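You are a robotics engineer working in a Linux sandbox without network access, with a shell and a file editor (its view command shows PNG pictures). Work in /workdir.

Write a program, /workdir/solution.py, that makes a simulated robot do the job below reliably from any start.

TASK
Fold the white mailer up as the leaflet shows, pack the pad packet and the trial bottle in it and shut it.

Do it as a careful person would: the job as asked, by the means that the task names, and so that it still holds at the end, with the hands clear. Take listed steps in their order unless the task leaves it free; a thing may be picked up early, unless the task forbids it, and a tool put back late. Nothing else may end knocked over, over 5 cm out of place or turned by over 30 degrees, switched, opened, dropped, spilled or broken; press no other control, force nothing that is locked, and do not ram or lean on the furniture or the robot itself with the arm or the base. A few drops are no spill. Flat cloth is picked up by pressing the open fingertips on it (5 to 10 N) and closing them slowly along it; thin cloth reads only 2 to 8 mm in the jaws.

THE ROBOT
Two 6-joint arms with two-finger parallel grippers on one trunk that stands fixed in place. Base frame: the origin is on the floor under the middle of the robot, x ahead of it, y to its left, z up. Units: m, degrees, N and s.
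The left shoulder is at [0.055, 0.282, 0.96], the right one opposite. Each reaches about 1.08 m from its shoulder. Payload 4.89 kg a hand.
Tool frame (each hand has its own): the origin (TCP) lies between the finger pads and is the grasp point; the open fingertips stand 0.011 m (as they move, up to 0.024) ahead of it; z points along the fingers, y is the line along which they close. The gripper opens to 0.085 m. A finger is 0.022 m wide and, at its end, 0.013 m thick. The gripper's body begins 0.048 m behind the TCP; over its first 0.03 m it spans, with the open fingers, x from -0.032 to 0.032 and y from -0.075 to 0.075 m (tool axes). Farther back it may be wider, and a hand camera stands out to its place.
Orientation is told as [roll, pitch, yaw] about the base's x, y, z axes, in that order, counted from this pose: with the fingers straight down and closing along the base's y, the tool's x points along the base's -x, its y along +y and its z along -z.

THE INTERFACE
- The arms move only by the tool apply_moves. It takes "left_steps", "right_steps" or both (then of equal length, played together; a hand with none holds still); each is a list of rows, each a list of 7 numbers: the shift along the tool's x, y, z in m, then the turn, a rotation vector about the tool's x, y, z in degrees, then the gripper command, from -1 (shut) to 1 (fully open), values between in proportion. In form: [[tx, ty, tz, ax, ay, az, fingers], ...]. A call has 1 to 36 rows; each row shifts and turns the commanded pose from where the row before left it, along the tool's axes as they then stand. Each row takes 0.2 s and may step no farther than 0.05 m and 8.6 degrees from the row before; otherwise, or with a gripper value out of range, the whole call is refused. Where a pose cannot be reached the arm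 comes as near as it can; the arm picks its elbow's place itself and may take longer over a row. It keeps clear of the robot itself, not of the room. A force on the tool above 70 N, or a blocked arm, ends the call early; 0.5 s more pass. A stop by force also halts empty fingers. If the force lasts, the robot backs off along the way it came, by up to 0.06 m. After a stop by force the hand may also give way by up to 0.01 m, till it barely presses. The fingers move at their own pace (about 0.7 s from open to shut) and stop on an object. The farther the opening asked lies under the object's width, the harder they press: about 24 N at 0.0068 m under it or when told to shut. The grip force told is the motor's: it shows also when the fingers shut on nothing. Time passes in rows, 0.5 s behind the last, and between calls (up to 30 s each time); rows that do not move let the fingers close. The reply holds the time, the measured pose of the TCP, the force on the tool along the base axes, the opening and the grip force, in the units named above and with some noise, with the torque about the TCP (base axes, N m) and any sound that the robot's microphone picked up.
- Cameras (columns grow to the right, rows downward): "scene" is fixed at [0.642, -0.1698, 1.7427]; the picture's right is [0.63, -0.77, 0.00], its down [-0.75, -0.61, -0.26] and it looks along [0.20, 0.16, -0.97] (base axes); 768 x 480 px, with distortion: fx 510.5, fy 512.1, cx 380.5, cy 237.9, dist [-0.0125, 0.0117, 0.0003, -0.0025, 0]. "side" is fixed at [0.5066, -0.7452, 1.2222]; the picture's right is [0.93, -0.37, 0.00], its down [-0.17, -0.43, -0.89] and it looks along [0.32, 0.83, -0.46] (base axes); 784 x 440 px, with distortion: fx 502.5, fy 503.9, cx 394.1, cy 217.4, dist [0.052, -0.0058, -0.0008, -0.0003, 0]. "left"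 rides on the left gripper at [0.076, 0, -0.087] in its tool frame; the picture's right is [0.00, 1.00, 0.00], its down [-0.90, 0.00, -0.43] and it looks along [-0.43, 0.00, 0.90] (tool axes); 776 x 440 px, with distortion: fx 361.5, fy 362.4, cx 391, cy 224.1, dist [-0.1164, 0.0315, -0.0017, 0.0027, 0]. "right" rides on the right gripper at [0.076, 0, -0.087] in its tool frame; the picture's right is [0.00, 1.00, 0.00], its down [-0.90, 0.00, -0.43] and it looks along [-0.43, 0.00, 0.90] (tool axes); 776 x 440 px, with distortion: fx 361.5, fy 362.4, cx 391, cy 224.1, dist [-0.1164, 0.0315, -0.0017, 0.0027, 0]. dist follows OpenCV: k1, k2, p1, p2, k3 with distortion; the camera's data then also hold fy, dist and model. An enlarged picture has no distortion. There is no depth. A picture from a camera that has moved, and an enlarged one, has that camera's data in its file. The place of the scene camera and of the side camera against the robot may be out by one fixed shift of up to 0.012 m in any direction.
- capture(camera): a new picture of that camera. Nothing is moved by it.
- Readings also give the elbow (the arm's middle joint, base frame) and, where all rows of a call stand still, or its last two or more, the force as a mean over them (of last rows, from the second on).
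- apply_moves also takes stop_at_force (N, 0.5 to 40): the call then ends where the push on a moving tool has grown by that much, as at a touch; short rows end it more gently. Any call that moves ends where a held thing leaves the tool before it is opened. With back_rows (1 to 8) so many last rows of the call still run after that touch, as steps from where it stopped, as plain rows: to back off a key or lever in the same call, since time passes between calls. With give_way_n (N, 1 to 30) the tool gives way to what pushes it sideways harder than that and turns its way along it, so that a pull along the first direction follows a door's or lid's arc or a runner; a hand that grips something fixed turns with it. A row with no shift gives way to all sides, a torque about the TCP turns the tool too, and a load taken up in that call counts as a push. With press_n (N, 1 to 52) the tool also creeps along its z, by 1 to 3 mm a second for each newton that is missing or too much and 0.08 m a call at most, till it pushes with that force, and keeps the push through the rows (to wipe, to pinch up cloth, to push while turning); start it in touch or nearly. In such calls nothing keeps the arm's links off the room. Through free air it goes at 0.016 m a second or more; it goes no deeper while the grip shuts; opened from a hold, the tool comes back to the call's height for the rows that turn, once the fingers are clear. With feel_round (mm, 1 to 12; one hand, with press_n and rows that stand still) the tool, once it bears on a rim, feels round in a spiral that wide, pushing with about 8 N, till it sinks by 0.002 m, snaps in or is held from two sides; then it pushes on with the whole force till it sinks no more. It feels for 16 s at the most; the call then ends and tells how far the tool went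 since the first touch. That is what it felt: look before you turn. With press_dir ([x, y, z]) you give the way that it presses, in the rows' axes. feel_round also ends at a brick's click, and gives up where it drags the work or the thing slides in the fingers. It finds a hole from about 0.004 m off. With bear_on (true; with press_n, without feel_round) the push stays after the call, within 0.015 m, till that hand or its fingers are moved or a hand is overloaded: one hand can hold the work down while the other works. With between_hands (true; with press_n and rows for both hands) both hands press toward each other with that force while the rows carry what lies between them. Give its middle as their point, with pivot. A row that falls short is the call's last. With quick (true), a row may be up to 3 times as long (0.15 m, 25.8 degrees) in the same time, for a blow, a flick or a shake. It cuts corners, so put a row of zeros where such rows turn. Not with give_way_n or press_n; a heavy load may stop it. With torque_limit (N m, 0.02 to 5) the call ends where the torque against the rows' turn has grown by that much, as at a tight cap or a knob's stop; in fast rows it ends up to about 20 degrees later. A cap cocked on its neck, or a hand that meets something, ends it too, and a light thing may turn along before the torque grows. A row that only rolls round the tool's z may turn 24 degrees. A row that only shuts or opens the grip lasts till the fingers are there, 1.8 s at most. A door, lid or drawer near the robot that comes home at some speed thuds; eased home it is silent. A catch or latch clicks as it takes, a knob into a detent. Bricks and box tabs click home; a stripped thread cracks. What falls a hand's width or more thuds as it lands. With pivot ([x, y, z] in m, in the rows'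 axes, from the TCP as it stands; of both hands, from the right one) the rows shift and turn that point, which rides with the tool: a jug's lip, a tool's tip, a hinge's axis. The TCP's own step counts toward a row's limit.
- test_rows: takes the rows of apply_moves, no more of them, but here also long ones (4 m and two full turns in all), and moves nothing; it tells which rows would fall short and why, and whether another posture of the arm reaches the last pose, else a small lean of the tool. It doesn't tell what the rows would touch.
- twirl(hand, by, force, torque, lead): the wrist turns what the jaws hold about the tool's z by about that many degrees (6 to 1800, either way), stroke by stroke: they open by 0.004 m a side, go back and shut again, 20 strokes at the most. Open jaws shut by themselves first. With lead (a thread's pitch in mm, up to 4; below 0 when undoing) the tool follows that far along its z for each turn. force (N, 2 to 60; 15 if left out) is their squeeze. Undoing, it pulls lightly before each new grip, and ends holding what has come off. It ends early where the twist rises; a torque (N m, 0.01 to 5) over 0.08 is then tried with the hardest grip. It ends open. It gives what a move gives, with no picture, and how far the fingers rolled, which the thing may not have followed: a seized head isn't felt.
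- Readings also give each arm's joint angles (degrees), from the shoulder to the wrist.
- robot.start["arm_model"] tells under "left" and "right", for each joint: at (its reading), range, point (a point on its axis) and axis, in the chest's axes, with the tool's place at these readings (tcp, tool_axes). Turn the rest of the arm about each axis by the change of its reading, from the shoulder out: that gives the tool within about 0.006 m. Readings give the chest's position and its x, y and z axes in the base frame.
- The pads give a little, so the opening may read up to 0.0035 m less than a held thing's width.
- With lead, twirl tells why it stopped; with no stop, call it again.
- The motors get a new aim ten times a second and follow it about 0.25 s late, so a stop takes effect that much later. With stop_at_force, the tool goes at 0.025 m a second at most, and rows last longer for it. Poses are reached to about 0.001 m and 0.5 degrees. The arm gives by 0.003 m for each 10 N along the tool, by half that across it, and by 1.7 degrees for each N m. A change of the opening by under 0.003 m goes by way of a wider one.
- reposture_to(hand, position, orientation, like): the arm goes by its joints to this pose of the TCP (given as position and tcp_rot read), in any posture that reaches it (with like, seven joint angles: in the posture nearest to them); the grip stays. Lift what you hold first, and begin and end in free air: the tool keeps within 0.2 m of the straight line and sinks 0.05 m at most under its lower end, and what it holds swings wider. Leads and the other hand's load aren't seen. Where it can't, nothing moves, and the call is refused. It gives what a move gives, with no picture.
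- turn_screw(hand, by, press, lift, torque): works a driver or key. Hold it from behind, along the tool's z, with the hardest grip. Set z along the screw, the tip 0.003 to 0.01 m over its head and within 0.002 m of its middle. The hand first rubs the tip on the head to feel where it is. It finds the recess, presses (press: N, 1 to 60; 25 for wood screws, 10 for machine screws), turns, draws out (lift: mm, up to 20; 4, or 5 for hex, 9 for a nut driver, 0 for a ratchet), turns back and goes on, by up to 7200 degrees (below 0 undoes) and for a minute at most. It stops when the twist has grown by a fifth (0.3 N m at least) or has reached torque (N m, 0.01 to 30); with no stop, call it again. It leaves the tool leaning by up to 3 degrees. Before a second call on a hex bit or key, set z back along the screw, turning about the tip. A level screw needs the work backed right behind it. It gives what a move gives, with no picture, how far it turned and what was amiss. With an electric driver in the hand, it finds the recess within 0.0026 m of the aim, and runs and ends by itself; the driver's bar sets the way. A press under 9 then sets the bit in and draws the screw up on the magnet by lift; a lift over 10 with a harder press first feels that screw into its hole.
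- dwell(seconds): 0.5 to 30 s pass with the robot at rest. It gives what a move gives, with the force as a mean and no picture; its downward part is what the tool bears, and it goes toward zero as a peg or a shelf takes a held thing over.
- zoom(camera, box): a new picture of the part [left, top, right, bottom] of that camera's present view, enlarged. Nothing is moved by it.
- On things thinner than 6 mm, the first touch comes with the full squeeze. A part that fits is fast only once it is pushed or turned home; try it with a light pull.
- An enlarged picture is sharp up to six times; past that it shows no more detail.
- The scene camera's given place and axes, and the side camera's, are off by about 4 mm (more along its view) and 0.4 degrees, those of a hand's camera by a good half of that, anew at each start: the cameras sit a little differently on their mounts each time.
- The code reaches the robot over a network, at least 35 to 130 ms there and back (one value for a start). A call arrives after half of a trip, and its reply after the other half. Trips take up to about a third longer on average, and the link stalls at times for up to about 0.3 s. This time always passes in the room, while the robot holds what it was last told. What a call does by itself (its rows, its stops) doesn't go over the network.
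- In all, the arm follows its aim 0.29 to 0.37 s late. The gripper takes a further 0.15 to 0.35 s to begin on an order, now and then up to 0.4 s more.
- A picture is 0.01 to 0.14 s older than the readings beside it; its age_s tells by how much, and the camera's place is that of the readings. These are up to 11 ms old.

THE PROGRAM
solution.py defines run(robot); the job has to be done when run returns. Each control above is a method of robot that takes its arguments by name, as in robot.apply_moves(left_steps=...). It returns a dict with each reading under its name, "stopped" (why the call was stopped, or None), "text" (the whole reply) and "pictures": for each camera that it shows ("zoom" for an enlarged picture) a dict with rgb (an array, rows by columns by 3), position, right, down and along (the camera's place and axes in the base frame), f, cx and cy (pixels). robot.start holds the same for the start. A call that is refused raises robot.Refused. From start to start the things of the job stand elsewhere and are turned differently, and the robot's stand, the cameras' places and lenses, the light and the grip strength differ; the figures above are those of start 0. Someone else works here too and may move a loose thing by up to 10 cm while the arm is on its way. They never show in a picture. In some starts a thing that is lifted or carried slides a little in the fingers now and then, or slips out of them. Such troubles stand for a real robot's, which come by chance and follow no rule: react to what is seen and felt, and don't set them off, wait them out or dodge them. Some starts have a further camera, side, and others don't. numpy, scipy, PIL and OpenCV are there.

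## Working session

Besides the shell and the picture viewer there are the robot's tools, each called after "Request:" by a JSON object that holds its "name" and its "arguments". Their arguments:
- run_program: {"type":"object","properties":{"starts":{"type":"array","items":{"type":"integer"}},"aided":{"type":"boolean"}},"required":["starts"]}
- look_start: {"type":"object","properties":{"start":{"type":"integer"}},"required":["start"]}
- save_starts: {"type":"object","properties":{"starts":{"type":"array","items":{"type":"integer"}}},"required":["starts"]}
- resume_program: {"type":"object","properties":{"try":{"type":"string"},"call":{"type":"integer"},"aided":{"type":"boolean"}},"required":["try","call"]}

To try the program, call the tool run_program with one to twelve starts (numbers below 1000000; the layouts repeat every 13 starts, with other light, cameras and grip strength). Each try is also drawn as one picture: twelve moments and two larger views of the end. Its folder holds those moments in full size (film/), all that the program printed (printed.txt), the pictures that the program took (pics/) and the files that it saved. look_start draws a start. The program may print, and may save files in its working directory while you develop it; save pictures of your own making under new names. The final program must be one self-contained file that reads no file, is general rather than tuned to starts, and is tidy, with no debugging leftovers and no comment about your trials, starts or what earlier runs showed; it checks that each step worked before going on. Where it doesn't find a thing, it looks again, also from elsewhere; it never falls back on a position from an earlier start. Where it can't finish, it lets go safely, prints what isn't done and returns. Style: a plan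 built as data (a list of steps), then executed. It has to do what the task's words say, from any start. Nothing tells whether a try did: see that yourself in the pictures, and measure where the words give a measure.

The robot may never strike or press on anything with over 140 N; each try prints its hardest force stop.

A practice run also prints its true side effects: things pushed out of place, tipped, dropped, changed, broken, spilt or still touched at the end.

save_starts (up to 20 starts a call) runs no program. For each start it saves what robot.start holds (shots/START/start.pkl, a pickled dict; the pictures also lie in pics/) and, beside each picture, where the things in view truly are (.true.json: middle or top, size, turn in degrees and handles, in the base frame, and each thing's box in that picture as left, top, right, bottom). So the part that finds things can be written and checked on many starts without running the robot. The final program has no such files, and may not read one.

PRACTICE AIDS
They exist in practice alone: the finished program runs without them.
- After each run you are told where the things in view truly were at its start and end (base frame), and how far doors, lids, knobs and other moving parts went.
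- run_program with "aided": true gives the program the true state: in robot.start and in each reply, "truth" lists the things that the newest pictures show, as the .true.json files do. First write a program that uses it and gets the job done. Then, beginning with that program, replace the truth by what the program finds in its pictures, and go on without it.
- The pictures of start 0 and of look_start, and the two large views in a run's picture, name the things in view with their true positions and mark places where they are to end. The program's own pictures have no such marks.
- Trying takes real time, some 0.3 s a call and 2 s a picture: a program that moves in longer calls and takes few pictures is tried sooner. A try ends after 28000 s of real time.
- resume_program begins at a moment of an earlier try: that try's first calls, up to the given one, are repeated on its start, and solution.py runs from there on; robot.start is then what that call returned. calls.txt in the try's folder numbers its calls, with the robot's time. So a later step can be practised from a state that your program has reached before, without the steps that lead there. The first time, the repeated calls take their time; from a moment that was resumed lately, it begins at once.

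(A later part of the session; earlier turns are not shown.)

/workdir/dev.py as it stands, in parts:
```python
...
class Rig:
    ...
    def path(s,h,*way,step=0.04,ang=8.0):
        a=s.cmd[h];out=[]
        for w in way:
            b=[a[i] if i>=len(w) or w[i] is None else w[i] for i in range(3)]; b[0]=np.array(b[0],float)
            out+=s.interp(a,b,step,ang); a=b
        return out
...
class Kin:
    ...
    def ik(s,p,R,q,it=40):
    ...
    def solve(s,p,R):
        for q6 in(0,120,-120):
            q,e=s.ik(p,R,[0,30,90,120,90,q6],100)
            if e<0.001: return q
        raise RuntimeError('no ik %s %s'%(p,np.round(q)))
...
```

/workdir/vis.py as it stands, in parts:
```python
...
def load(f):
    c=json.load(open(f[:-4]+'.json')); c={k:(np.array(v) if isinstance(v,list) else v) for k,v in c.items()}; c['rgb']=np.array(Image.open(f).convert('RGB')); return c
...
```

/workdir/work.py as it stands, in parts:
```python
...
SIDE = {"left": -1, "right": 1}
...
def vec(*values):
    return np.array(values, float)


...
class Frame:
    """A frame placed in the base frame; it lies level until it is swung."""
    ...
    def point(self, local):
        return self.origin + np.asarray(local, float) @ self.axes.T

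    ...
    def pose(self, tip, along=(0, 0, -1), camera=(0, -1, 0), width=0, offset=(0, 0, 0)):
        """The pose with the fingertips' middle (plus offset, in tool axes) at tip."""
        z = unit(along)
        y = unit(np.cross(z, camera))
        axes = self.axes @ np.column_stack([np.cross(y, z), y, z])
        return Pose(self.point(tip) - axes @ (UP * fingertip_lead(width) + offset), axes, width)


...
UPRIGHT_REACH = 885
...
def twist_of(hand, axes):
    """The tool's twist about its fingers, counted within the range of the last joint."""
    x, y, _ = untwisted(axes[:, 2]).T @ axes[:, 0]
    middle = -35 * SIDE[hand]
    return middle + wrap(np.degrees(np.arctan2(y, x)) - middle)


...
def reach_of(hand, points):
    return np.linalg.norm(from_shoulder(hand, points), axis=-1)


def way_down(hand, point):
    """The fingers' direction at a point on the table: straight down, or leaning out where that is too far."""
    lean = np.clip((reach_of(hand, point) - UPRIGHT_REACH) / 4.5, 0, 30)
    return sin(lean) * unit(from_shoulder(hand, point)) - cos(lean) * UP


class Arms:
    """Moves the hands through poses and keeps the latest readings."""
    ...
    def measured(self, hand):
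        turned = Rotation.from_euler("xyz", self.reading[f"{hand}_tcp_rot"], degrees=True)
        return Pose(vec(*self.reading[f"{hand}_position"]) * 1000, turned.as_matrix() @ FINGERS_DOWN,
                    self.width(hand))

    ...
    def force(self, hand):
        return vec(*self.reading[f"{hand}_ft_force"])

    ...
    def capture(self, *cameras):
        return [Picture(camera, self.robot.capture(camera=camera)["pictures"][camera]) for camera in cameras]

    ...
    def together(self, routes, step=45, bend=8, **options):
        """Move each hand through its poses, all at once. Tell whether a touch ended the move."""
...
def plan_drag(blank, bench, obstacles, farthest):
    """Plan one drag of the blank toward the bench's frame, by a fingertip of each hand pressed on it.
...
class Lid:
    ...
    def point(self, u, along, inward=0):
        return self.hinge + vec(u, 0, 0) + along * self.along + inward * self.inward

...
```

```bash
cd /workdir && cat > tmp/dragchk.py <<'E'
import sys,pickle,numpy as np
sys.path.insert(0,'/workdir')
from work import *
from dev import Kin
np.set_printoptions(suppress=True,precision=1,linewidth=170)
st=pickle.load(open('shots/0/start.pkl','rb')); kin={h:Kin(st,h) for h in SIDE}
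print(kin['right'].rng, kin['right'].pt)
bench=Frame(756,0,740,-90); box=Frame(854,-94.8,740,80.2)
obs=[vec(915.8,398.9,740),vec(799.8,-430.9,740)]
p=plan_drag(box,bench,obs,UPRIGHT_REACH); print('first',p is not None)
paths=p or plan_drag(box,bench,obs,UPRIGHT_REACH+70)
def finger(hand, tip, line):
    tip = tip.real, tip.imag, -4
    camera = vec(line.real, line.imag, 0) * SIDE[hand]
    return bench.pose(tip, way_down(hand, bench.point(tip)) @ bench.axes, camera)
poses = {hand: [finger(hand, tip, line) for tip, line in zip(path, paths[1] - paths[0])] for hand, path in zip(SIDE, paths)}
for h in SIDE:
    q=kin[h].solve(poses[h][0].point/1000,poses[h][0].axes)
    for b in poses[h]:
        q,e=kin[h].ik(b.point/1000,b.axes,q)
        print(h,b.point,b.axes[:,2],'reach %.0f twist %.0f'%(reach_of(h,b.point),twist_of(h,b.axes)),q,'%.4f'%e)
E
python3 tmp/dragchk.py
```

```text
[[-170.  170.]
 [ -95.  112.]
 [   2.  164.]
 [ -66.  273.]
 [-170.  170.]
 [-175.  175.]] [[ 0.1 -0.4  1. ]
 [ 0.1 -0.3  1. ]
 [ 0.1 -0.4  1.4]
 [ 0.4 -0.4  1.2]
 [ 0.5 -0.3  1.2]
 [ 0.6 -0.3  1.1]]
first True
left [719.6 -20.8 760.2] [ 0.  0. -1.] reach 793 twist 45 [ 24.   54.7  66.5 121.2  90.  -21.3] 0.0000
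left [725.9 -10.  760.2] [ 0.  0. -1.] reach 793 twist 50 [ 23.1  54.6  66.7 121.3  90.  -26.9] 0.0001
left [732.7   0.3 760.2] [ 0.  0. -1.] reach 793 twist 55 [ 22.2  54.6  66.7 121.3  90.  -32.6] 0.0001
left [739.9  10.1 760.2] [ 0.  0. -1.] reach 794 twist 60 [ 21.4  54.8  66.4 121.2  90.  -38.2] 0.0001
left [747.6  19.3 760.2] [ 0.  0. -1.] reach 796 twist 64 [ 20.5  55.   65.9 120.9  90.  -43.7] 0.0001
left [755.6  28.  760.2] [ 0.  0. -1.] reach 798 twist 69 [ 19.7  55.4  65.2 120.6  90.  -49.3] 0.0001
left [764.   36.  760.2] [ 0.  0. -1.] reach 802 twist 74 [ 19.   55.8  64.3 120.1  90.  -54.8] 0.0001
left [772.6  43.4 760.2] [ 0.  0. -1.] reach 806 twist 78 [ 18.3  56.3  63.2 119.5  90.  -60.2] 0.0001
left [781.4  50.1 760.2] [ 0.  0. -1.] reach 811 twist 83 [ 17.6  57.   61.9 118.9  90.  -65.6] 0.0001
left [790.4  56.2 760.2] [ 0.  0. -1.] reach 816 twist 88 [ 17.   57.7  60.4 118.1  90.  -70.9] 0.0001
left [799.5  61.5 760.2] [ 0.  0. -1.] reach 822 twist 93 [ 16.5  58.5  58.8 117.3  90.  -76.2] 0.0001
left [808.6  66.2 760.2] [ 0.  0. -1.] reach 828 twist 97 [ 16.   59.4  57.  116.4  90.  -81.5] 0.0002
left [817.8  70.1 760.2] [ 0.  0. -1.] reach 835 twist 102 [ 15.5  60.4  55.  115.3  90.  -86.6] 0.0002
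left [826.8  73.4 760.2] [ 0.  0. -1.] reach 842 twist 107 [ 15.2  61.4  52.8 114.2  90.  -91.7] 0.0002
left [835.7  76.  760.2] [ 0.  0. -1.] reach 849 twist 112 [ 14.8  62.6  50.4 113.   90.  -96.8] 0.0000
left [844.4  77.9 760.2] [ 0.  0. -1.] reach 856 twist 116 [  14.6   63.8   48.   111.8   90.  -101.8] 0.0000
left [852.9  79.1 760.2] [ 0.  0. -1.] reach 863 twist 121 [  14.3   65.1   45.4  110.4   90.  -106.8] 0.0000
left [861.1  79.7 760.2] [ 0.  0. -1.] reach 870 twist 126 [  14.2   66.4   42.6  109.    90.  -111.7] 0.0000
left [869.   79.8 760.2] [ 0.  0. -1.] reach 878 twist 131 [  14.    67.8   39.7  107.5   90.  -116.6] 0.0000
left [876.4  79.2 760.2] [ 0.  0. -1.] reach 885 twist 135 [  13.9   69.3   36.6  105.9   90.  -121.4] 0.0000
right [ 870.8 -173.8  760.2] [ 0.  0. -1.] reach 847 twist -135 [   7.8   62.4   50.8  113.2   90.  -126.9] 0.0000
right [ 863.9 -175.   760.2] [ 0.  0. -1.] reach 840 twist -130 [   7.8   61.3   53.1  114.4   90.  -122.2] 0.0001
right [ 856.6 -175.5  760.2] [ 0.  0. -1.] reach 833 twist -125 [   7.8   60.2   55.3  115.5   90.  -117.4] 0.0001
right [ 848.9 -175.3  760.2] [ 0.  0. -1.] reach 826 twist -120 [   7.9   59.1   57.5  116.6   90.  -112.6] 0.0001
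right [ 840.9 -174.4  760.2] [ 0.  0. -1.] reach 819 twist -116 [   8.    58.1   59.7  117.7   90.  -107.7] 0.0001
right [ 832.6 -172.8  760.2] [ 0.  0. -1.] reach 811 twist -111 [   8.2   57.1   61.8  118.8   90.  -102.8] 0.0001
right [ 824.1 -170.5  760.2] [ 0.  0. -1.] reach 804 twist -106 [  8.5  56.1  63.8 119.8  90.  -97.8] 0.0001
right [ 815.5 -167.3  760.2] [ 0.  0. -1.] reach 797 twist -102 [  8.8  55.1  65.7 120.8  90.  -92.7] 0.0001
right [ 806.8 -163.4  760.2] [ 0.  0. -1.] reach 790 twist -97 [  9.2  54.2  67.5 121.7  90.  -87.6] 0.0001
right [ 798.  -158.8  760.2] [ 0.  0. -1.] reach 783 twist -92 [  9.6  53.4  69.2 122.6  90.  -82.4] 0.0001
right [ 789.4 -153.3  760.2] [ 0.  0. -1.] reach 777 twist -87 [ 10.1  52.6  70.8 123.4  90.  -77.2] 0.0001
right [ 780.8 -147.1  760.2] [ 0.  0. -1.] reach 771 twist -83 [ 10.7  51.9  72.2 124.1  90.  -71.8] 0.0001
right [ 772.4 -140.1  760.2] [ 0.  0. -1.] reach 765 twist -78 [ 11.4  51.3  73.5 124.8  90.  -66.5] 0.0001
right [ 764.2 -132.4  760.2] [ 0.  0. -1.] reach 761 twist -73 [ 12.1  50.7  74.6 125.3  90.  -61. ] 0.0001
right [ 756.4 -123.9  760.2] [ 0.  0. -1.] reach 757 twist -68 [ 12.8  50.3  75.5 125.8  90.  -55.5] 0.0001
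right [ 748.9 -114.8  760.2] [ 0.  0. -1.] reach 753 twist -64 [ 13.6  49.9  76.3 126.2  90.  -50. ] 0.0001
right [ 741.8 -105.   760.2] [ 0.  0. -1.] reach 751 twist -59 [ 14.5  49.6  76.8 126.5  90.  -44.4] 0.0001
right [735.1 -94.5 760.2] [ 0.  0. -1.] reach 749 twist -54 [ 15.4  49.5  77.2 126.7  90.  -38.7] 0.0001
right [729.  -83.5 760.2] [ 0.  0. -1.] reach 749 twist -49 [ 16.4  49.4  77.3 126.7  90.  -33. ] 0.0001
right [723.5 -72.  760.2] [ 0.  0. -1.] reach 749 twist -45 [ 17.4  49.4  77.3 126.7  90.  -27.3] 0.0001
```

View /workdir/runs/080_start23/film.png

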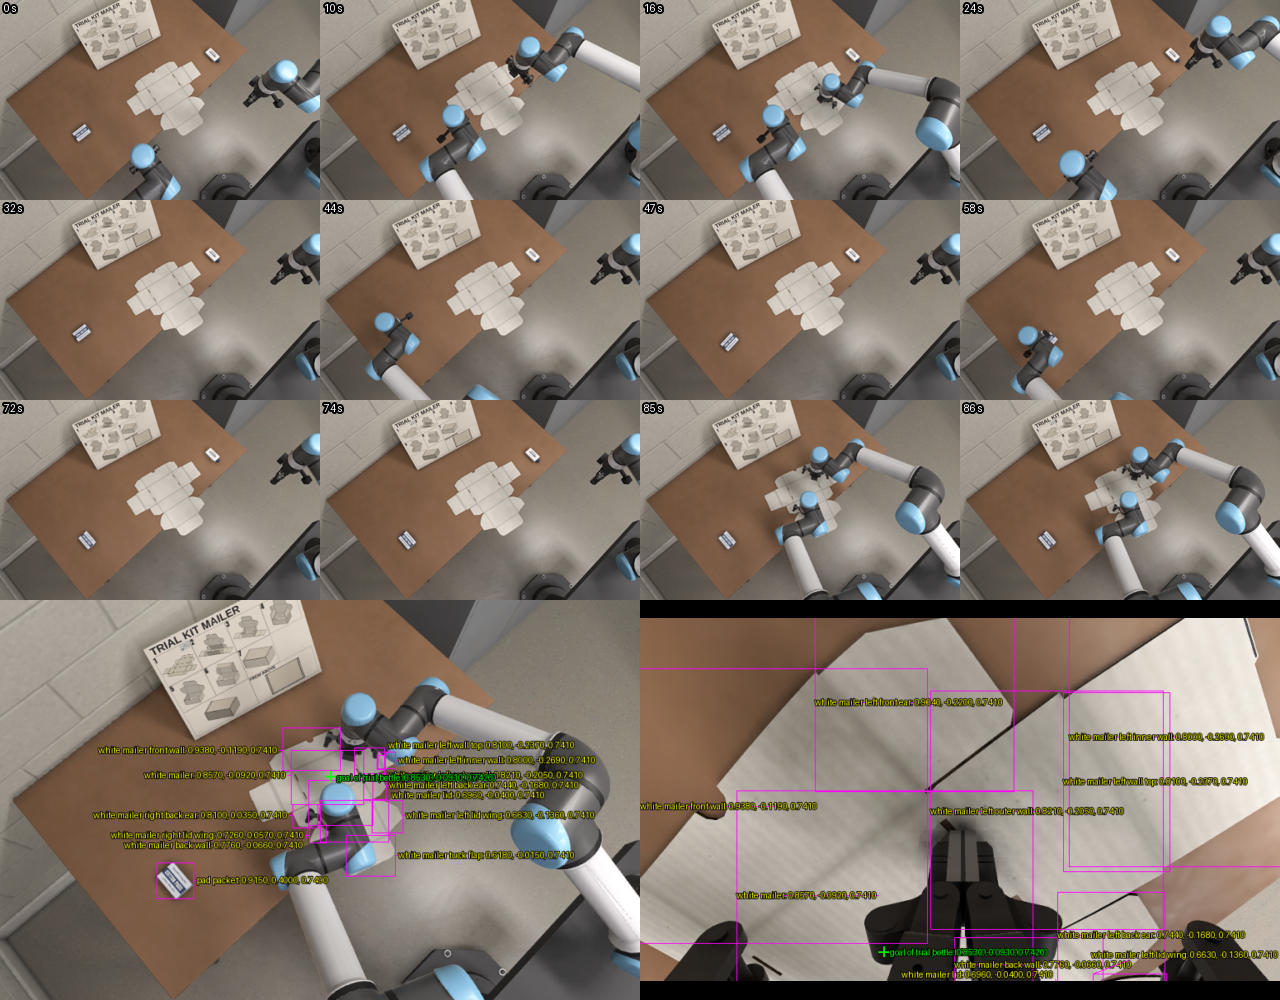

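```bash
cd /workdir && cat src/*.py > work.py && cp work.py solution.py && cat >> solution.py <<'E'

np.set_printoptions(suppress=True,precision=1,linewidth=170)
def run(robot):
    arms=Arms(robot); r=robot.start
    def show(t):
        r=arms.reading
        print(t,*[(h[0],arms.measured(h).point,arms.force(h),np.array(r[h+'_ft_torque'])*100,np.array(r[h+'_joint angles'])) for h in SIDE],r.get('stopped'))
    show('start')
    bench=Frame(756,0,739.98,-90); box=Frame(854,-94.8,740,80.2)
    obs=[vec(915.8,398.9,740),vec(799.8,-430.9,740)]
    paths=plan_drag(box,bench,obs,UPRIGHT_REACH)
    def finger(hand, tip, line):
        tip = tip.real, tip.imag, -4
        camera = vec(line.real, line.imag, 0) * SIDE[hand]
        return bench.pose(tip, way_down(hand, bench.point(tip)) @ bench.axes, camera)
    poses = {hand: [finger(hand, tip, line) for tip, line in zip(path, paths[1] - paths[0])] for hand, path in zip(SIDE, paths)}
    for h in SIDE: print(poses[h][0].point); arms.aim[h]=poses[h][0]
    try:
        for i in range(1,9):
            arms.together({h:poses[h][i:i+1] for h in SIDE}); show(i)
            if i in (1,3,5): arms.capture('scene','right')
    except Trouble as e: show(e)
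E
```

```text
(no output)
```

Request:
{"name": "resume_program", "arguments": {"try": "080_start23", "call": 64, "aided": true}}

```text
start 23: the program ran to its end; ended at 92 s after 14 calls; force stops 0; side effects: mailer is still touched; mailer lid is still touched; mailer right dust is still touched; mailer left side is still touched; picture: runs/081_start23/film.png
truly, at the start (base frame, m): white mailer middle [0.854, -0.094, 0.741], turned 80.0 degrees; pad packet middle [0.965, 0.397, 0.749], turned 87.0 degrees; white mailer inside top [0.85, -0.094, 0.742], turned 80.0 degrees; trial bottle middle [0.8, -0.43, 0.75], turned 179.0 degrees; white mailer right lid wing middle [0.703, 0.035, 0.741], turned to 0.0 degrees (shut 90.0, open 0.0); white mailer left lid wing middle [0.669, -0.166, 0.741], turned to 0.0 degrees (shut 90.0, open 0.0); white mailer right back ear middle [0.79, 0.025, 0.741], turned to -0.0 degrees (shut 90.0, open 0.0); white mailer tuck flap middle [0.607, -0.052, 0.741], turned to -0.0 degrees (shut 90.0, open 0.0); white mailer right inner wall middle [0.886, 0.089, 0.741], turned to 0.0 degrees (shut 90.0, open 0.0); white mailer left back ear middle [0.753, -0.186, 0.741], turned to 0.0 degrees (shut 90.0, open 0.0); white mailer lid middle [0.687, -0.066, 0.741], turned to -0.0 degrees (shut 90.0, open 0.0); white mailer right wall top middle [0.88, 0.056, 0.741], turned to 0.0 degrees (shut 90.0, open 0.0); white mailer right outer wall middle [0.874, 0.022, 0.741], turned to -0.0 degrees (shut 90.0, open 0.0)
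truly, at the end (base frame, m): white mailer middle [0.848, -0.09, 0.741], turned 53.0 degrees; pad packet middle [0.915, 0.401, 0.749], turned -180.0 degrees; white mailer inside top [0.845, -0.088, 0.742], turned 53.0 degrees; trial bottle middle [0.8, -0.43, 0.75], turned 179.0 degrees; white mailer left outer wall middle [0.777, -0.184, 0.741], turned to 0.0 degrees (shut 90.0, open 0.0); white mailer right lid wing middle [0.774, 0.094, 0.741], turned to 0.1 degrees (shut 90.0, open 0.0); white mailer right back ear middle [0.846, 0.046, 0.741], turned to 0.2 degrees (shut 90.0, open 0.0); white mailer left wall top middle [0.756, -0.212, 0.741], turned to 0.0 degrees (shut 90.0, open 0.0); white mailer left front ear middle [0.851, -0.226, 0.741], turned to 0.1 degrees (shut 90.0, open 0.0); white mailer lid middle [0.713, 0.013, 0.741], turned to 0.0 degrees (shut 90.0, open 0.0); white mailer back wall middle [0.78, -0.038, 0.741], turned to -0.0 degrees (shut 90.0, open 0.0); white mailer left back ear middle [0.717, -0.125, 0.741], turned to 0.2 degrees (shut 90.0, open 0.0); white mailer left inner wall middle [0.736, -0.238, 0.741], turned to 0.0 degrees (shut 90.0, open 0.0); white mailer front wall middle [0.916, -0.142, 0.741], turned to 0.1 degrees (shut 90.0, open 0.0); white mailer tuck flap middle [0.648, 0.062, 0.741], turned to 0.0 degrees (shut 90.0, open 0.0); white mailer right outer wall middle [0.92, 0.004, 0.741], turned to 0.0 degrees (shut 90.0, open 0.0)
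truly, parts that move: white mailer right lid wing turns from 90 (shut) to 0 (open) degrees: 0 at the start, 0 to 0.2 on the way, 0.1 at the end; white mailer left lid wing turns from 90 (shut) to 0 (open) degrees: 0 at the start, 0 to 0.2 on the way, 0.2 at the end; white mailer right back ear turns from 90 (shut) to 0 (open) degrees: -0 at the start, -0 to 0.2 on the way, 0.2 at the end; white mailer tuck flap turns from 90 (shut) to 0 (open) degrees: -0 at the start, -0 to -0 on the way, 0 at the end; white mailer right inner wall turns from 90 (shut) to 0 (open) degrees: 0 at the start, 0 to 0 on the way, -0 at the end; white mailer left back ear turns from 90 (shut) to 0 (open) degrees: 0 at the start, 0 to 0.2 on the way, 0.2 at the end; white mailer lid turns from 90 (shut) to 0 (open) degrees: -0 at the start, -0 to -0 on the way, 0 at the end; white mailer right wall top turns from 90 (shut) to 0 (open) degrees: 0 at the start, 0 to 0 on the way, -0 at the end
,   90.3, -126.9])) None
[719.6 -20.8 760.2]
[ 870.8 -173.8  760.2]
1 ('l', array([725.1, -11.9, 765.8]), array([-3.5, -3.3,  6.8]), array([-8., 10., -1.]), array([ 23.2,  54.2,   0. ,  66.7, 121. ,  89.7, -26.7])) ('r', array([ 865. , -174.1,  765.6]), array([2.9, 0.2, 8.2]), array([ 2., -1., -1.]), array([   7.9,   60.8,    0. ,   53.4,  114.9,   90.2, -122.3])) None
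2 ('l', array([731.8,  -1.7, 765.7]), array([-4.6, -1.2,  8. ]), array([-1.,  8.,  1.]), array([ 22.3,  54.3,   0. ,  66.6, 120.9,  89.6, -32.4])) ('r', array([ 857.4, -175.6,  765.8]), array([ 2.7, -0.5,  7.3]), array([ 4., -1., -2.]), array([   7.9,   59.8,    0. ,   55.5,  115.7,   90.3, -117.7])) None
3 ('l', array([739.1,   8.3, 765.6]), array([-3.3, -2.7,  9.6]), array([-2.,  6.,  0.]), array([ 21.3,  54.3,   0. ,  66.4, 120.9,  89.5, -38.1])) ('r', array([ 849.5, -174.9,  765.7]), array([ 3.6, -0.4,  7.9]), array([ 2.,  3., -3.]), array([   8. ,   58.7,    0. ,   57.7,  116.9,   90.4, -112.8])) None
4 ('l', array([746.7,  17.8, 765.7]), array([-3.7, -1.2,  8.2]), array([-4.,  9., -5.]), array([ 20.6,  54.6,   0. ,  65.8, 120.5,  89.8, -43.5])) ('r', array([ 842.2, -173.9,  765.7]), array([ 3.5, -1.1,  7.6]), array([-3., -6.,  1.]), array([   8.2,   57.8,    0. ,   59.6,  117.7,   90.4, -107.9])) None
5 ('l', array([754.5,  26.1, 765.7]), array([-2.5, -2.6,  7.5]), array([-5.,  9., -2.]), array([ 19.8,  54.9,   0. ,  65.3, 120.3,  89.7, -49.2])) ('r', array([ 833.5, -172.5,  765.9]), array([ 3.7, -0.9,  9.4]), array([ 1., -1., -5.]), array([   8.3,   56.6,    0. ,   62. ,  119.2,   90.2, -103. ])) None
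6 ('l', array([762.5,  33.9, 765.5]), array([-5.1, -2.2, 13. ]), array([-2., 10., -2.]), array([ 19. ,  55.3,   0. ,  64.4, 120. ,  89.6, -54.7])) ('r', array([ 824.8, -170.7,  765.9]), array([ 4.7,  0.3, 10.2]), array([ 1., -8., -1.]), array([  8.5,  55.6,   0. ,  64.1, 120.2,  90.2, -98. ])) None
7 ('l', array([771.1,  42.4, 765.6]), array([-5. , -2.2, 12. ]), array([ 1., 13., -1.]), array([ 18.2,  55.8,   0. ,  63.4, 119.3,  89.6, -60.3])) ('r', array([ 816. , -167.8,  765.8]), array([ 3.5, -2.4,  9.7]), array([-3., -6., -3.]), array([  8.8,  54.7,   0. ,  65.8, 120.9,  90.2, -92.9])) None
8 ('l', array([779.6,  49.6, 765.7]), array([-4.3, -3.1, 11.9]), array([ 4., 10.,  4.]), array([ 17.6,  56.4,   0. ,  62.3, 118.8,  89.6, -65.4])) ('r', array([ 807. , -163.9,  765.8]), array([ 1.9, -1.2, 11.1]), array([ 3.,  3., -1.]), array([  9.3,  53.8,   0. ,  67.7, 121.9,  90.3, -87.9])) None
```

```bash
cd /workdir && python3 - <<'E'
s=open('solution.py').read()
s=s.replace("""        for i in range(1,9):
            arms.together({h:poses[h][i:i+1] for h in SIDE}); show(i)
            if i in (1,3,5): arms.capture('scene','right')
""","""        arms.together(poses,step=30); show('all')
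""").replace("except Trouble as e: show(e)","except Trouble as e: show(e); print(arms.reading['text'])")
open('solution.py','w').write(s)
E
cat runs/080_start23/pics/067_left.json | head -c 1500; echo; cat runs/080_start23/pics/068_right.json | head -c 1500
```

```text
cat: runs/080_start23/pics/067_left.json: No such file or directory
cat: runs/080_start23/pics/068_right.json: No such file or directory
```

Request:
{"name": "resume_program", "arguments": {"try": "080_start23", "call": 64, "aided": false}}

```text
start 23: the program ran to its end; ended at 88 s after 1 calls; force stops 0; side effects: mailer is still touched; mailer lid is still touched; mailer right dust is still touched; mailer left side is still touched; picture: runs/082_start23/film.png
truly, at the start (base frame, m): white mailer middle [0.854, -0.094, 0.741], turned 80.0 degrees; pad packet middle [0.965, 0.397, 0.749], turned 87.0 degrees; white mailer inside top [0.85, -0.094, 0.742], turned 80.0 degrees; trial bottle middle [0.8, -0.43, 0.75], turned 179.0 degrees; white mailer right lid wing middle [0.703, 0.035, 0.741], turned to 0.0 degrees (shut 90.0, open 0.0); white mailer left lid wing middle [0.669, -0.166, 0.741], turned to 0.0 degrees (shut 90.0, open 0.0); white mailer right back ear middle [0.79, 0.025, 0.741], turned to -0.0 degrees (shut 90.0, open 0.0); white mailer tuck flap middle [0.607, -0.052, 0.741], turned to -0.0 degrees (shut 90.0, open 0.0); white mailer right inner wall middle [0.886, 0.089, 0.741], turned to 0.0 degrees (shut 90.0, open 0.0); white mailer left back ear middle [0.753, -0.186, 0.741], turned to 0.0 degrees (shut 90.0, open 0.0); white mailer lid middle [0.687, -0.066, 0.741], turned to -0.0 degrees (shut 90.0, open 0.0); white mailer right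 wall top middle [0.88, 0.056, 0.741], turned to 0.0 degrees (shut 90.0, open 0.0); white mailer right outer wall middle [0.874, 0.022, 0.741], turned to -0.0 degrees (shut 90.0, open 0.0)
truly, at the end (base frame, m): white mailer middle [0.818, -0.066, 0.741], turned 11.0 degrees; pad packet middle [0.915, 0.401, 0.749], turned -180.0 degrees; white mailer inside top [0.818, -0.062, 0.742], turned 11.0 degrees; trial bottle middle [0.8, -0.43, 0.75], turned 179.0 degrees; white mailer left outer wall middle [0.703, -0.089, 0.741], turned to -0.0 degrees (shut 90.0, open 0.0); white mailer right lid wing middle [0.886, 0.12, 0.741], turned to 0.0 degrees (shut 90.0, open 0.0); white mailer right back ear middle [0.908, 0.036, 0.741], turned to 0.3 degrees (shut 90.0, open 0.0); white mailer left wall top middle [0.669, -0.095, 0.741], turned to -0.1 degrees (shut 90.0, open 0.0); white mailer left back ear middle [0.698, -0.004, 0.741], turned to 0.3 degrees (shut 90.0, open 0.0); white mailer lid middle [0.786, 0.1, 0.741], turned to 0.0 degrees (shut 90.0, open 0.0); white mailer left inner wall middle [0.636, -0.101, 0.741], turned to -0.1 degrees (shut 90.0, open 0.0); white mailer back wall middle [0.802, 0.018, 0.741], turned to -0.0 degrees (shut 90.0, open 0.0); white mailer left front ear middle [0.729, -0.169, 0.741], turned to 0.1 degrees (shut 90.0, open 0.0); white mailer front wall middle [0.834, -0.15, 0.741], turned to 0.1 degrees (shut 90.0, open 0.0); white mailer right outer wall middle [0.934, -0.044, 0.741], turned to 0.0 degrees (shut 90.0, open 0.0); white mailer tuck flap middle [0.771, 0.18, 0.741], turned to 0.3 degrees (shut 90.0, open 0.0)
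truly, parts that move: white mailer right lid wing turns from 90 (shut) to 0 (open) degrees: 0 at the start, 0 to 0 on the way, 0 at the end; white mailer left lid wing turns from 90 (shut) to 0 (open) degrees: 0 at the start, 0 to 0.1 on the way, 0.1 at the end; white mailer right back ear turns from 90 (shut) to 0 (open) degrees: -0 at the start, -0 to 0.3 on the way, 0.3 at the end; white mailer tuck flap turns from 90 (shut) to 0 (open) degrees: -0 at the start, -0 to 0.3 on the way, 0.3 at the end; white mailer right inner wall turns from 90 (shut) to 0 (open) degrees: 0 at the start, 0 to 0 on the way, 0 at the end; white mailer left back ear turns from 90 (shut) to 0 (open) degrees: 0 at the start, 0 to 0.3 on the way, 0.3 at the end; white mailer lid turns from 90 (shut) to 0 (open) degrees: -0 at the start, -0 to -0 on the way, 0 at the end; white mailer right wall top turns from 90 (shut) to 0 (open) degrees: 0 at the start, 0 to 0 on the way, 0 at the end
start ('l', array([718.2, -21.3, 765.8]), array([-1.8,  0.8,  6.1]), array([4., 5., 0.]), array([ 24.1,  54.2,   0. ,  66.6, 120.8,  90. , -21.3])) ('r', array([ 870. , -172.1,  765.7]), array([-1.8, -0.7,  9. ]), array([-5.,  8.,  4.]), array([   8. ,   62. ,    0. ,   51. ,  113.2,   90.3, -126.9])) None
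[719.6 -20.8 760.2]
[ 870.8 -173.8  760.2]
all ('l', array([875. ,  80.4, 765.8]), array([-4.3,  0.2,  9. ]), array([ 0., 11., -3.]), array([  13.8,   68.7,    0. ,   37.2,  105.8,   89.8, -121.4])) ('r', array([722.9, -72.3, 765.6]), array([ 1.3, -4.6,  9.4]), array([-10.,  -2.,  -1.]), array([ 17.6,  48.9,   0. ,  77.6, 127. ,  90.8, -27.3])) None
```

```bash
cd /workdir && cp work.py solution.py && cat >> solution.py <<'E'

def run(robot):
    print(robot.start['text'][:1800])
    robot.capture(camera='right'); robot.capture(camera='left')
E
ls runs/080_start23/pics | tail -8
```

```text
072_right.json
072_right.png
077_scene.json
077_scene.png
078_left.json
078_left.png
079_right.json
079_right.png
```

Request:
{"name": "resume_program", "arguments": {"try": "080_start23", "call": 65, "aided": false}}

```text
start 23: the program ran to its end; ended at 88 s after 2 calls; force stops 0; side effects: mailer is still touched; mailer lid is still touched; mailer right dust is still touched; mailer left side is still touched; picture: runs/083_start23/film.png
truly, at the start (base frame, m): white mailer middle [0.854, -0.094, 0.741], turned 80.0 degrees; pad packet middle [0.965, 0.397, 0.749], turned 87.0 degrees; white mailer inside top [0.85, -0.094, 0.742], turned 80.0 degrees; trial bottle middle [0.8, -0.43, 0.75], turned 179.0 degrees; white mailer right lid wing middle [0.703, 0.035, 0.741], turned to 0.0 degrees (shut 90.0, open 0.0); white mailer left lid wing middle [0.669, -0.166, 0.741], turned to 0.0 degrees (shut 90.0, open 0.0); white mailer right back ear middle [0.79, 0.025, 0.741], turned to -0.0 degrees (shut 90.0, open 0.0); white mailer tuck flap middle [0.607, -0.052, 0.741], turned to -0.0 degrees (shut 90.0, open 0.0); white mailer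 right inner wall middle [0.886, 0.089, 0.741], turned to 0.0 degrees (shut 90.0, open 0.0); white mailer left back ear middle [0.753, -0.186, 0.741], turned to 0.0 degrees (shut 90.0, open 0.0); white mailer lid middle [0.687, -0.066, 0.741], turned to -0.0 degrees (shut 90.0, open 0.0); white mailer right wall top middle [0.88, 0.056, 0.741], turned to 0.0 degrees (shut 90.0, open 0.0); white mailer right outer wall middle [0.874, 0.022, 0.741], turned to -0.0 degrees (shut 90.0, open 0.0)
truly, at the end (base frame, m): white mailer middle [0.817, -0.065, 0.741], turned 11.0 degrees; pad packet middle [0.915, 0.401, 0.749], turned -180.0 degrees; white mailer inside top [0.816, -0.062, 0.742], turned 11.0 degrees; trial bottle middle [0.8, -0.43, 0.75], turned 179.0 degrees; white mailer left outer wall middle [0.701, -0.087, 0.741], turned to -0.0 degrees (shut 90.0, open 0.0); white mailer right lid wing middle [0.885, 0.121, 0.741], turned to 0.0 degrees (shut 90.0, open 0.0); white mailer right back ear middle [0.907, 0.037, 0.741], turned to 0.4 degrees (shut 90.0, open 0.0); white mailer left wall top middle [0.667, -0.093, 0.741], turned to 0.0 degrees (shut 90.0, open 0.0); white mailer left back ear middle [0.696, -0.003, 0.741], turned to 0.3 degrees (shut 90.0, open 0.0); white mailer lid middle [0.786, 0.102, 0.741], turned to 0.0 degrees (shut 90.0, open 0.0); white mailer left inner wall middle [0.634, -0.099, 0.741], turned to -0.0 degrees (shut 90.0, open 0.0); white mailer left front ear middle [0.727, -0.167, 0.741], turned to 0.1 degrees (shut 90.0, open 0.0); white mailer back wall middle [0.801, 0.019, 0.741], turned to -0.0 degrees (shut 90.0, open 0.0); white mailer front wall middle [0.832, -0.149, 0.741], turned to 0.1 degrees (shut 90.0, open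 0.0); white mailer right outer wall middle [0.933, -0.044, 0.741], turned to 0.0 degrees (shut 90.0, open 0.0); white mailer tuck flap middle [0.771, 0.181, 0.741], turned to 0.1 degrees (shut 90.0, open 0.0)
truly, parts that move: white mailer right lid wing turns from 90 (shut) to 0 (open) degrees: 0 at the start, 0 to 0 on the way, 0 at the end; white mailer left lid wing turns from 90 (shut) to 0 (open) degrees: 0 at the start, 0 to 0.1 on the way, 0.1 at the end; white mailer right back ear turns from 90 (shut) to 0 (open) degrees: -0 at the start, -0 to 0.4 on the way, 0.4 at the end; white mailer tuck flap turns from 90 (shut) to 0 (open) degrees: -0 at the start, -0 to 0.1 on the way, 0.1 at the end; white mailer right inner wall turns from 90 (shut) to 0 (open) degrees: 0 at the start, 0 to 0 on the way, 0 at the end; white mailer left back ear turns from 90 (shut) to 0 (open) degrees: 0 at the start, 0 to 0.3 on the way, 0.3 at the end; white mailer lid turns from 90 (shut) to 0 (open) degrees: -0 at the start, -0 to -0 on the way, 0 at the end; white mailer right wall top turns from 90 (shut) to 0 (open) degrees: 0 at the start, 0 to 0 on the way, 0 at the end
t: 88.1
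left_position: [0.875, 0.0802, 0.7658]
left_tcp_rot: [0.0, -0.2, -135.4]
left_ft_force: [-4.8, 0.8, 9.6]
left_ft_torque: [0.05, 0.14, -0.03]
left_width: 0.0
left_grasp_force: 31.0
left_joint angles: [13.8, 68.8, 0.0, 37.0, 105.6, 89.8, -121.5]
left_elbow: [0.4422, 0.3158, 1.1153]
right_position: [0.7228, -0.0722, 0.7657]
right_tcp_rot: [-0.6, -0.2, 44.8]
right_ft_force: [2.1, -3.3, 10.3]
right_ft_torque: [-0.12, -0.05, -0.02]
right_width: 0.0
right_grasp_force: 31.5
right_joint angles: [17.5, 48.9, 0.0, 77.6, 126.9, 90.5, -27.3]
right_elbow: [0.3633, -0.3161, 1.2403]
left joints allow a turn about the tool's z of: [50.0, -290.0]
right joints allow a turn about the tool's z of: [200.0, -140.0]
chest position: [-0.0006, -0.0001, 0.96]
chest axes: [[1.0, 0.0, 0.0005], [0.0, 1.0, 0.0001], [-0.0005, -0.0001, 1.0]]
```

```bash
cd /workdir && python3 -c "
from PIL import Image
a=[Image.open('runs/080_start23/pics/%s.png'%n) for n in ('078_left','079_right')]
m=Image.new('RGB',(776*2,440)); [m.paste(x,(776*i,0)) for i,x in enumerate(a)]; m.save('tmp/m.png')"; cat runs/080_start23/pics/079_right.json | tr -d ' \n' | head -c 600; echo;  cat runs/080_start23/pics/078_left.json | tr -d ' \n' | head -c 600; grep -l "70 N" runs/0[5-8]*/log.txt
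```

```text
{"position":[0.8967,-0.2387,0.8529],"right":[-0.832,-0.5549,-0.0051],"down":[-0.5027,0.7497,0.4302],"along":[-0.2349,0.3606,-0.9027],"f":361.5,"cx":391.0,"cy":224.1,"fy":362.4,"dist":[-0.1164,0.0315,-0.0017,0.0027,0],"model":"radial","age_s":0.021}
{"position":[0.6932,0.0672,0.8525],"right":[0.8342,0.5515,-0.0028],"down":[0.4976,-0.7504,0.4351],"along":[0.2378,-0.3643,-0.9004],"f":361.5,"cx":391.0,"cy":224.1,"fy":362.4,"dist":[-0.1164,0.0315,-0.0017,0.0027,0],"model":"radial","age_s":0.04}runs/066_start250/log.txt
runs/080_start23/log.txt
```

View /workdir/tmp/m.png

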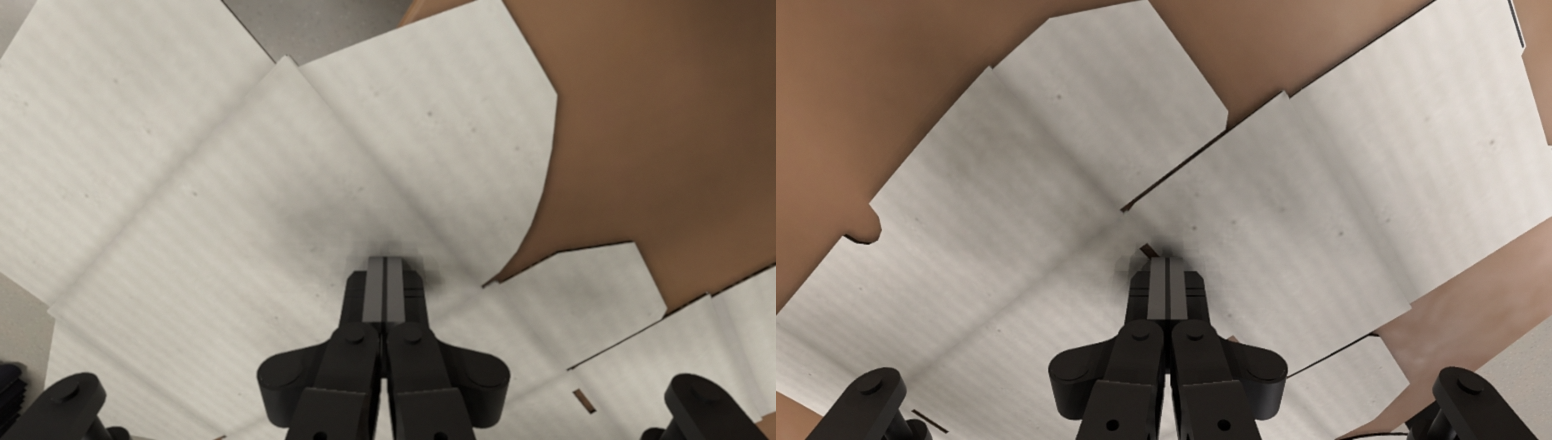

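```bash
cd /workdir && grep -B3 -A3 "70 N" runs/066_start250/log.txt | cut -c1-220; python3 - <<'E'
import glob,re,collections
c=collections.Counter()
for f in glob.glob('runs/0[6-8]*/log.txt'):
    t=open(f).read()
    m=re.search(r'== 4 lay.*?== 5',t,re.S)
    if m: c[len(re.findall('fit #',m.group(0)))]+=1
print(sorted(c.items()))
E
cat src/b_vision.py | sed -n 1,140p
```

```text
   saw scene pad packet [811.3 248.2] [-0.9  2.1] 0.5
   saw scene trial bottle [ 769.6 -324.3] [ 1.4 -0. ] -0.0
   saw left pad packet [810.2 248.5] [0.1 1.5] 0.5
   stop 33 stopped in row 1 (left hand): the force on the tool passed its limit at 70 N (the readings are from after the 
FAILED Trouble('a move was stopped: stopped in row 1 (left hand): the force on the tool passed its limit at 70 N (the readings are from after the stop); the commanded pose is now the measured one') [('put_aside', 'hand, 

[(3, 4), (4, 8), (5, 14), (6, 3), (7, 4), (8, 5), (9, 6), (12, 2)]
# ---------------------------------------------------------------- seeing

TABLE_GUESS = 740
MAP_CORNER, MAP_CELL, MAP_SHAPE = vec(300, -760), 2, (520, 760)


class Picture:
    """A camera picture, with maps of what looks like the table and what like paper."""

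    def __init__(self, camera, data):
        self.camera, self.data = camera, data
        self.place = np.array(data["position"]) * 1000
        self.axes = np.array([data["right"], data["down"], data["along"]], float)
        rgb = cv2.GaussianBlur(np.asarray(data["rgb"], np.float32), (0, 0), 0.7)
        warmth = np.log((rgb[..., 0] + 2) / (rgb[..., 2] + 2))
        self.coolness = cv2.GaussianBlur(-warmth, (0, 0), 1)
        warmest = np.percentile(warmth[rgb[..., 0] > 50], 92)
        brown = np.clip((warmth - warmest + 0.5) / 0.3, 0, 1) * (rgb[..., 2] < 245)
        table = np.median(rgb[(brown > 0.9) & (rgb[..., 0] > 35)], 0)
        red, self.light = rgb[..., 0] / table[0], rgb[..., 2] / table[2]
        self.brown = (brown * (red > 0.26)).astype(np.float32)
        self.paper = (1 - self.brown) * np.clip((self.light - 1) / 0.6, 0, 1)
        self.backdrop = np.maximum(red > 0.45, brown * (red > 0.11)).astype(np.float32)

    def project(self, points, state):
        """Pixels of base-frame points; the state holds each camera's mounting error."""
        error = vec(*(state.get((self.camera, i), 0) for i in range(6)))
        local = (points - self.place) @ self.axes.T - error[:3]
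        local = local - np.cross(np.radians(error[3:]), local)
        depth = np.maximum(local[..., 2], 1)
        x, y = np.clip(local[..., 0] / depth, -2, 2), np.clip(local[..., 1] / depth, -2, 2)
        k1, k2, p1, p2, k3 = self.data.get("dist", np.zeros(5))
        r = x * x + y * y
        bend = 1 + r * (k1 + r * (k2 + r * k3))
        x, y = (x * bend + 2 * p1 * x * y + p2 * (r + 2 * x * x),
                y * bend + p1 * (r + 2 * y * y) + 2 * p2 * x * y)
        return np.stack([self.data["cx"] + self.data["f"] * x,
                         self.data["cy"] + self.data.get("fy", self.data["f"]) * y], -1)

    def scale(self, points):
        """Pixels per mm at these points."""
        return self.data["f"] / np.linalg.norm(points - self.place, axis=-1)

    def shows(self, pixels, margin=4):
        return ((pixels > margin) & (pixels < vec(*self.light.shape[::-1]) - 1 - margin)).all(-1)

    @staticmethod
    def sample(layer, pixels):
        grid = pixels.reshape(len(pixels), -1, 2).astype(np.float32)
        return cv2.remap(layer, grid, None, cv2.INTER_LINEAR).reshape(pixels.shape[:-1])

    def from_above(self, layer, height, state):
        """A layer laid out on a level map at that height; rows run along x, columns along y."""
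        cells = MAP_CORNER + np.moveaxis(np.indices(MAP_SHAPE), 0, -1) * MAP_CELL
        return self.sample(layer, self.project(np.dstack([cells, np.full(MAP_SHAPE, height)]), state))

    def find_steps(self, layer, pixels, normals, reach):
        """Along each normal, where the layer drops most steeply, and by how much."""
        offsets = np.arange(-np.ceil(reach) - 2, np.ceil(reach) + 2.1, 0.5)
        profile = self.sample(layer, pixels[:, None] + normals[:, None] * offsets[:, None])
        drop = profile[:, :-4] - profile[:, 4:]
        best = drop[:, 1:-1].argmax(1) + 1
        before, peak, after = (drop[np.arange(len(best)), best + i] for i in (-1, 0, 1))
        finer = np.clip((after - before) / np.maximum(4 * peak - 2 * before - 2 * after, 1e-6), -0.5, 0.5)
        return pixels + normals * (offsets[best + 2] + finer / 2)[:, None], peak


def rim_points(picture, placed):
    """The rims of all panels, on the faces that the camera sees, and their outward normals."""
    points, normals = [], []
    for name, (axes, shift) in placed.items():
        face = axes[:, 2] * np.sign((picture.place - shift) @ axes[:, 2]) * CARD / 2
        points.append(RIMS[name][0] @ axes.T + shift + face)
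        normals.append(RIMS[name][1] @ axes.T)
    return np.concatenate(points), np.concatenate(normals)


RIM_OWNER = np.concatenate([[name] * len(RIMS[name][0]) for name in PANELS])


def fill_panels(shape, pixels):
    """A mask of the panels, given the pixel of each rim point."""
    mask = np.zeros(shape, np.float32)
    for name in PANELS:
        cv2.fillPoly(mask, [np.round(pixels[RIM_OWNER == name] * 8).astype(np.int32)], 1, shift=3)
    return mask


def silhouette(picture, state):
    return fill_panels(picture.light.shape, picture.project(rim_points(picture, place_panels(state))[0], state))


def match_outline(picture, state, reach):
    """Pair the mailer's expected silhouette with paper edges within reach (mm).

    Gives the rim points' indices, the edges' pixels and normals, and which of them were found.
    """
    points, outward = rim_points(picture, place_panels(state))
    pixels = picture.project(points, state)
    tangent = np.concatenate([np.gradient(pixels[RIM_OWNER == name], axis=0) for name in PANELS])
    normals = tangent[:, ::-1] * (1, -1) / (np.linalg.norm(tangent, axis=1)[:, None] + 1e-9)
    normals *= np.sign(((picture.project(points + outward, state) - pixels) * normals).sum(1))[:, None]
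    cover = fill_panels(picture.light.shape, pixels)
    index = np.flatnonzero(picture.shows(pixels, 8)
                           & (picture.sample(cover, pixels + 3 * normals) < 0.01)
                           & (picture.sample(cover, pixels + 6 * normals) < 0.01)
                           & (picture.sample(cover, pixels - 3 * normals) > 0.99))
    if not len(index):
        return index, np.zeros((0, 2)), np.zeros((0, 2)), np.zeros(0, bool)
    pixels, normals = pixels[index], normals[index]
    reach = max(2, reach * np.median(picture.scale(points[index])))

    def beside(layer, edges, distance):
        return picture.sample(layer, edges + distance * normals)

    edges, drop = picture.find_steps(picture.light, pixels, normals, reach)
    lit = ((drop > 0.15) & (beside(picture.backdrop, edges, 4) > 0.8)
           & (beside(picture.brown, edges, -3) < 0.6) & (beside(picture.light, edges, -3) > 0.8))
    # Paper in shade is no lighter than the table, and differs from it only in hue.
    hues = picture.find_steps(picture.coolness, pixels, normals, reach)[0]
    shaded = ((beside(picture.coolness, hues, -4) - beside(picture.coolness, hues, 4) > 0.12)
              & (beside(picture.brown, hues, 5) > 0.8) & (abs(beside(picture.light, hues, -4) - 0.9) < 0.35))
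    edges[shaded] = hues[shaded]
    return index, edges, normals, (lit | shaded) & picture.shows(edges)


def fit_mailer(pictures, state, spread, reaches=(10, 5, 2.5, 1.5)):
    """Fit the state's entries named in spread (their expected errors) to the pictures.

    Gives the new state and the share of the expected silhouette that the pictures bear out.
    """
    prior, sigma = vec(*(state.get(key, 0) for key in spread)), vec(*spread.values())
    values = prior

    def misses(values):
        trial = {**state, **dict(zip(spread, values))}
        placed = place_panels(trial)
        return np.concatenate([
            ((picture.project(rim_points(picture, placed)[0][index], trial) - edges) * normals).sum(1)[found]
            for picture, (index, edges, normals, found) in zip(pictures, matches)])
```

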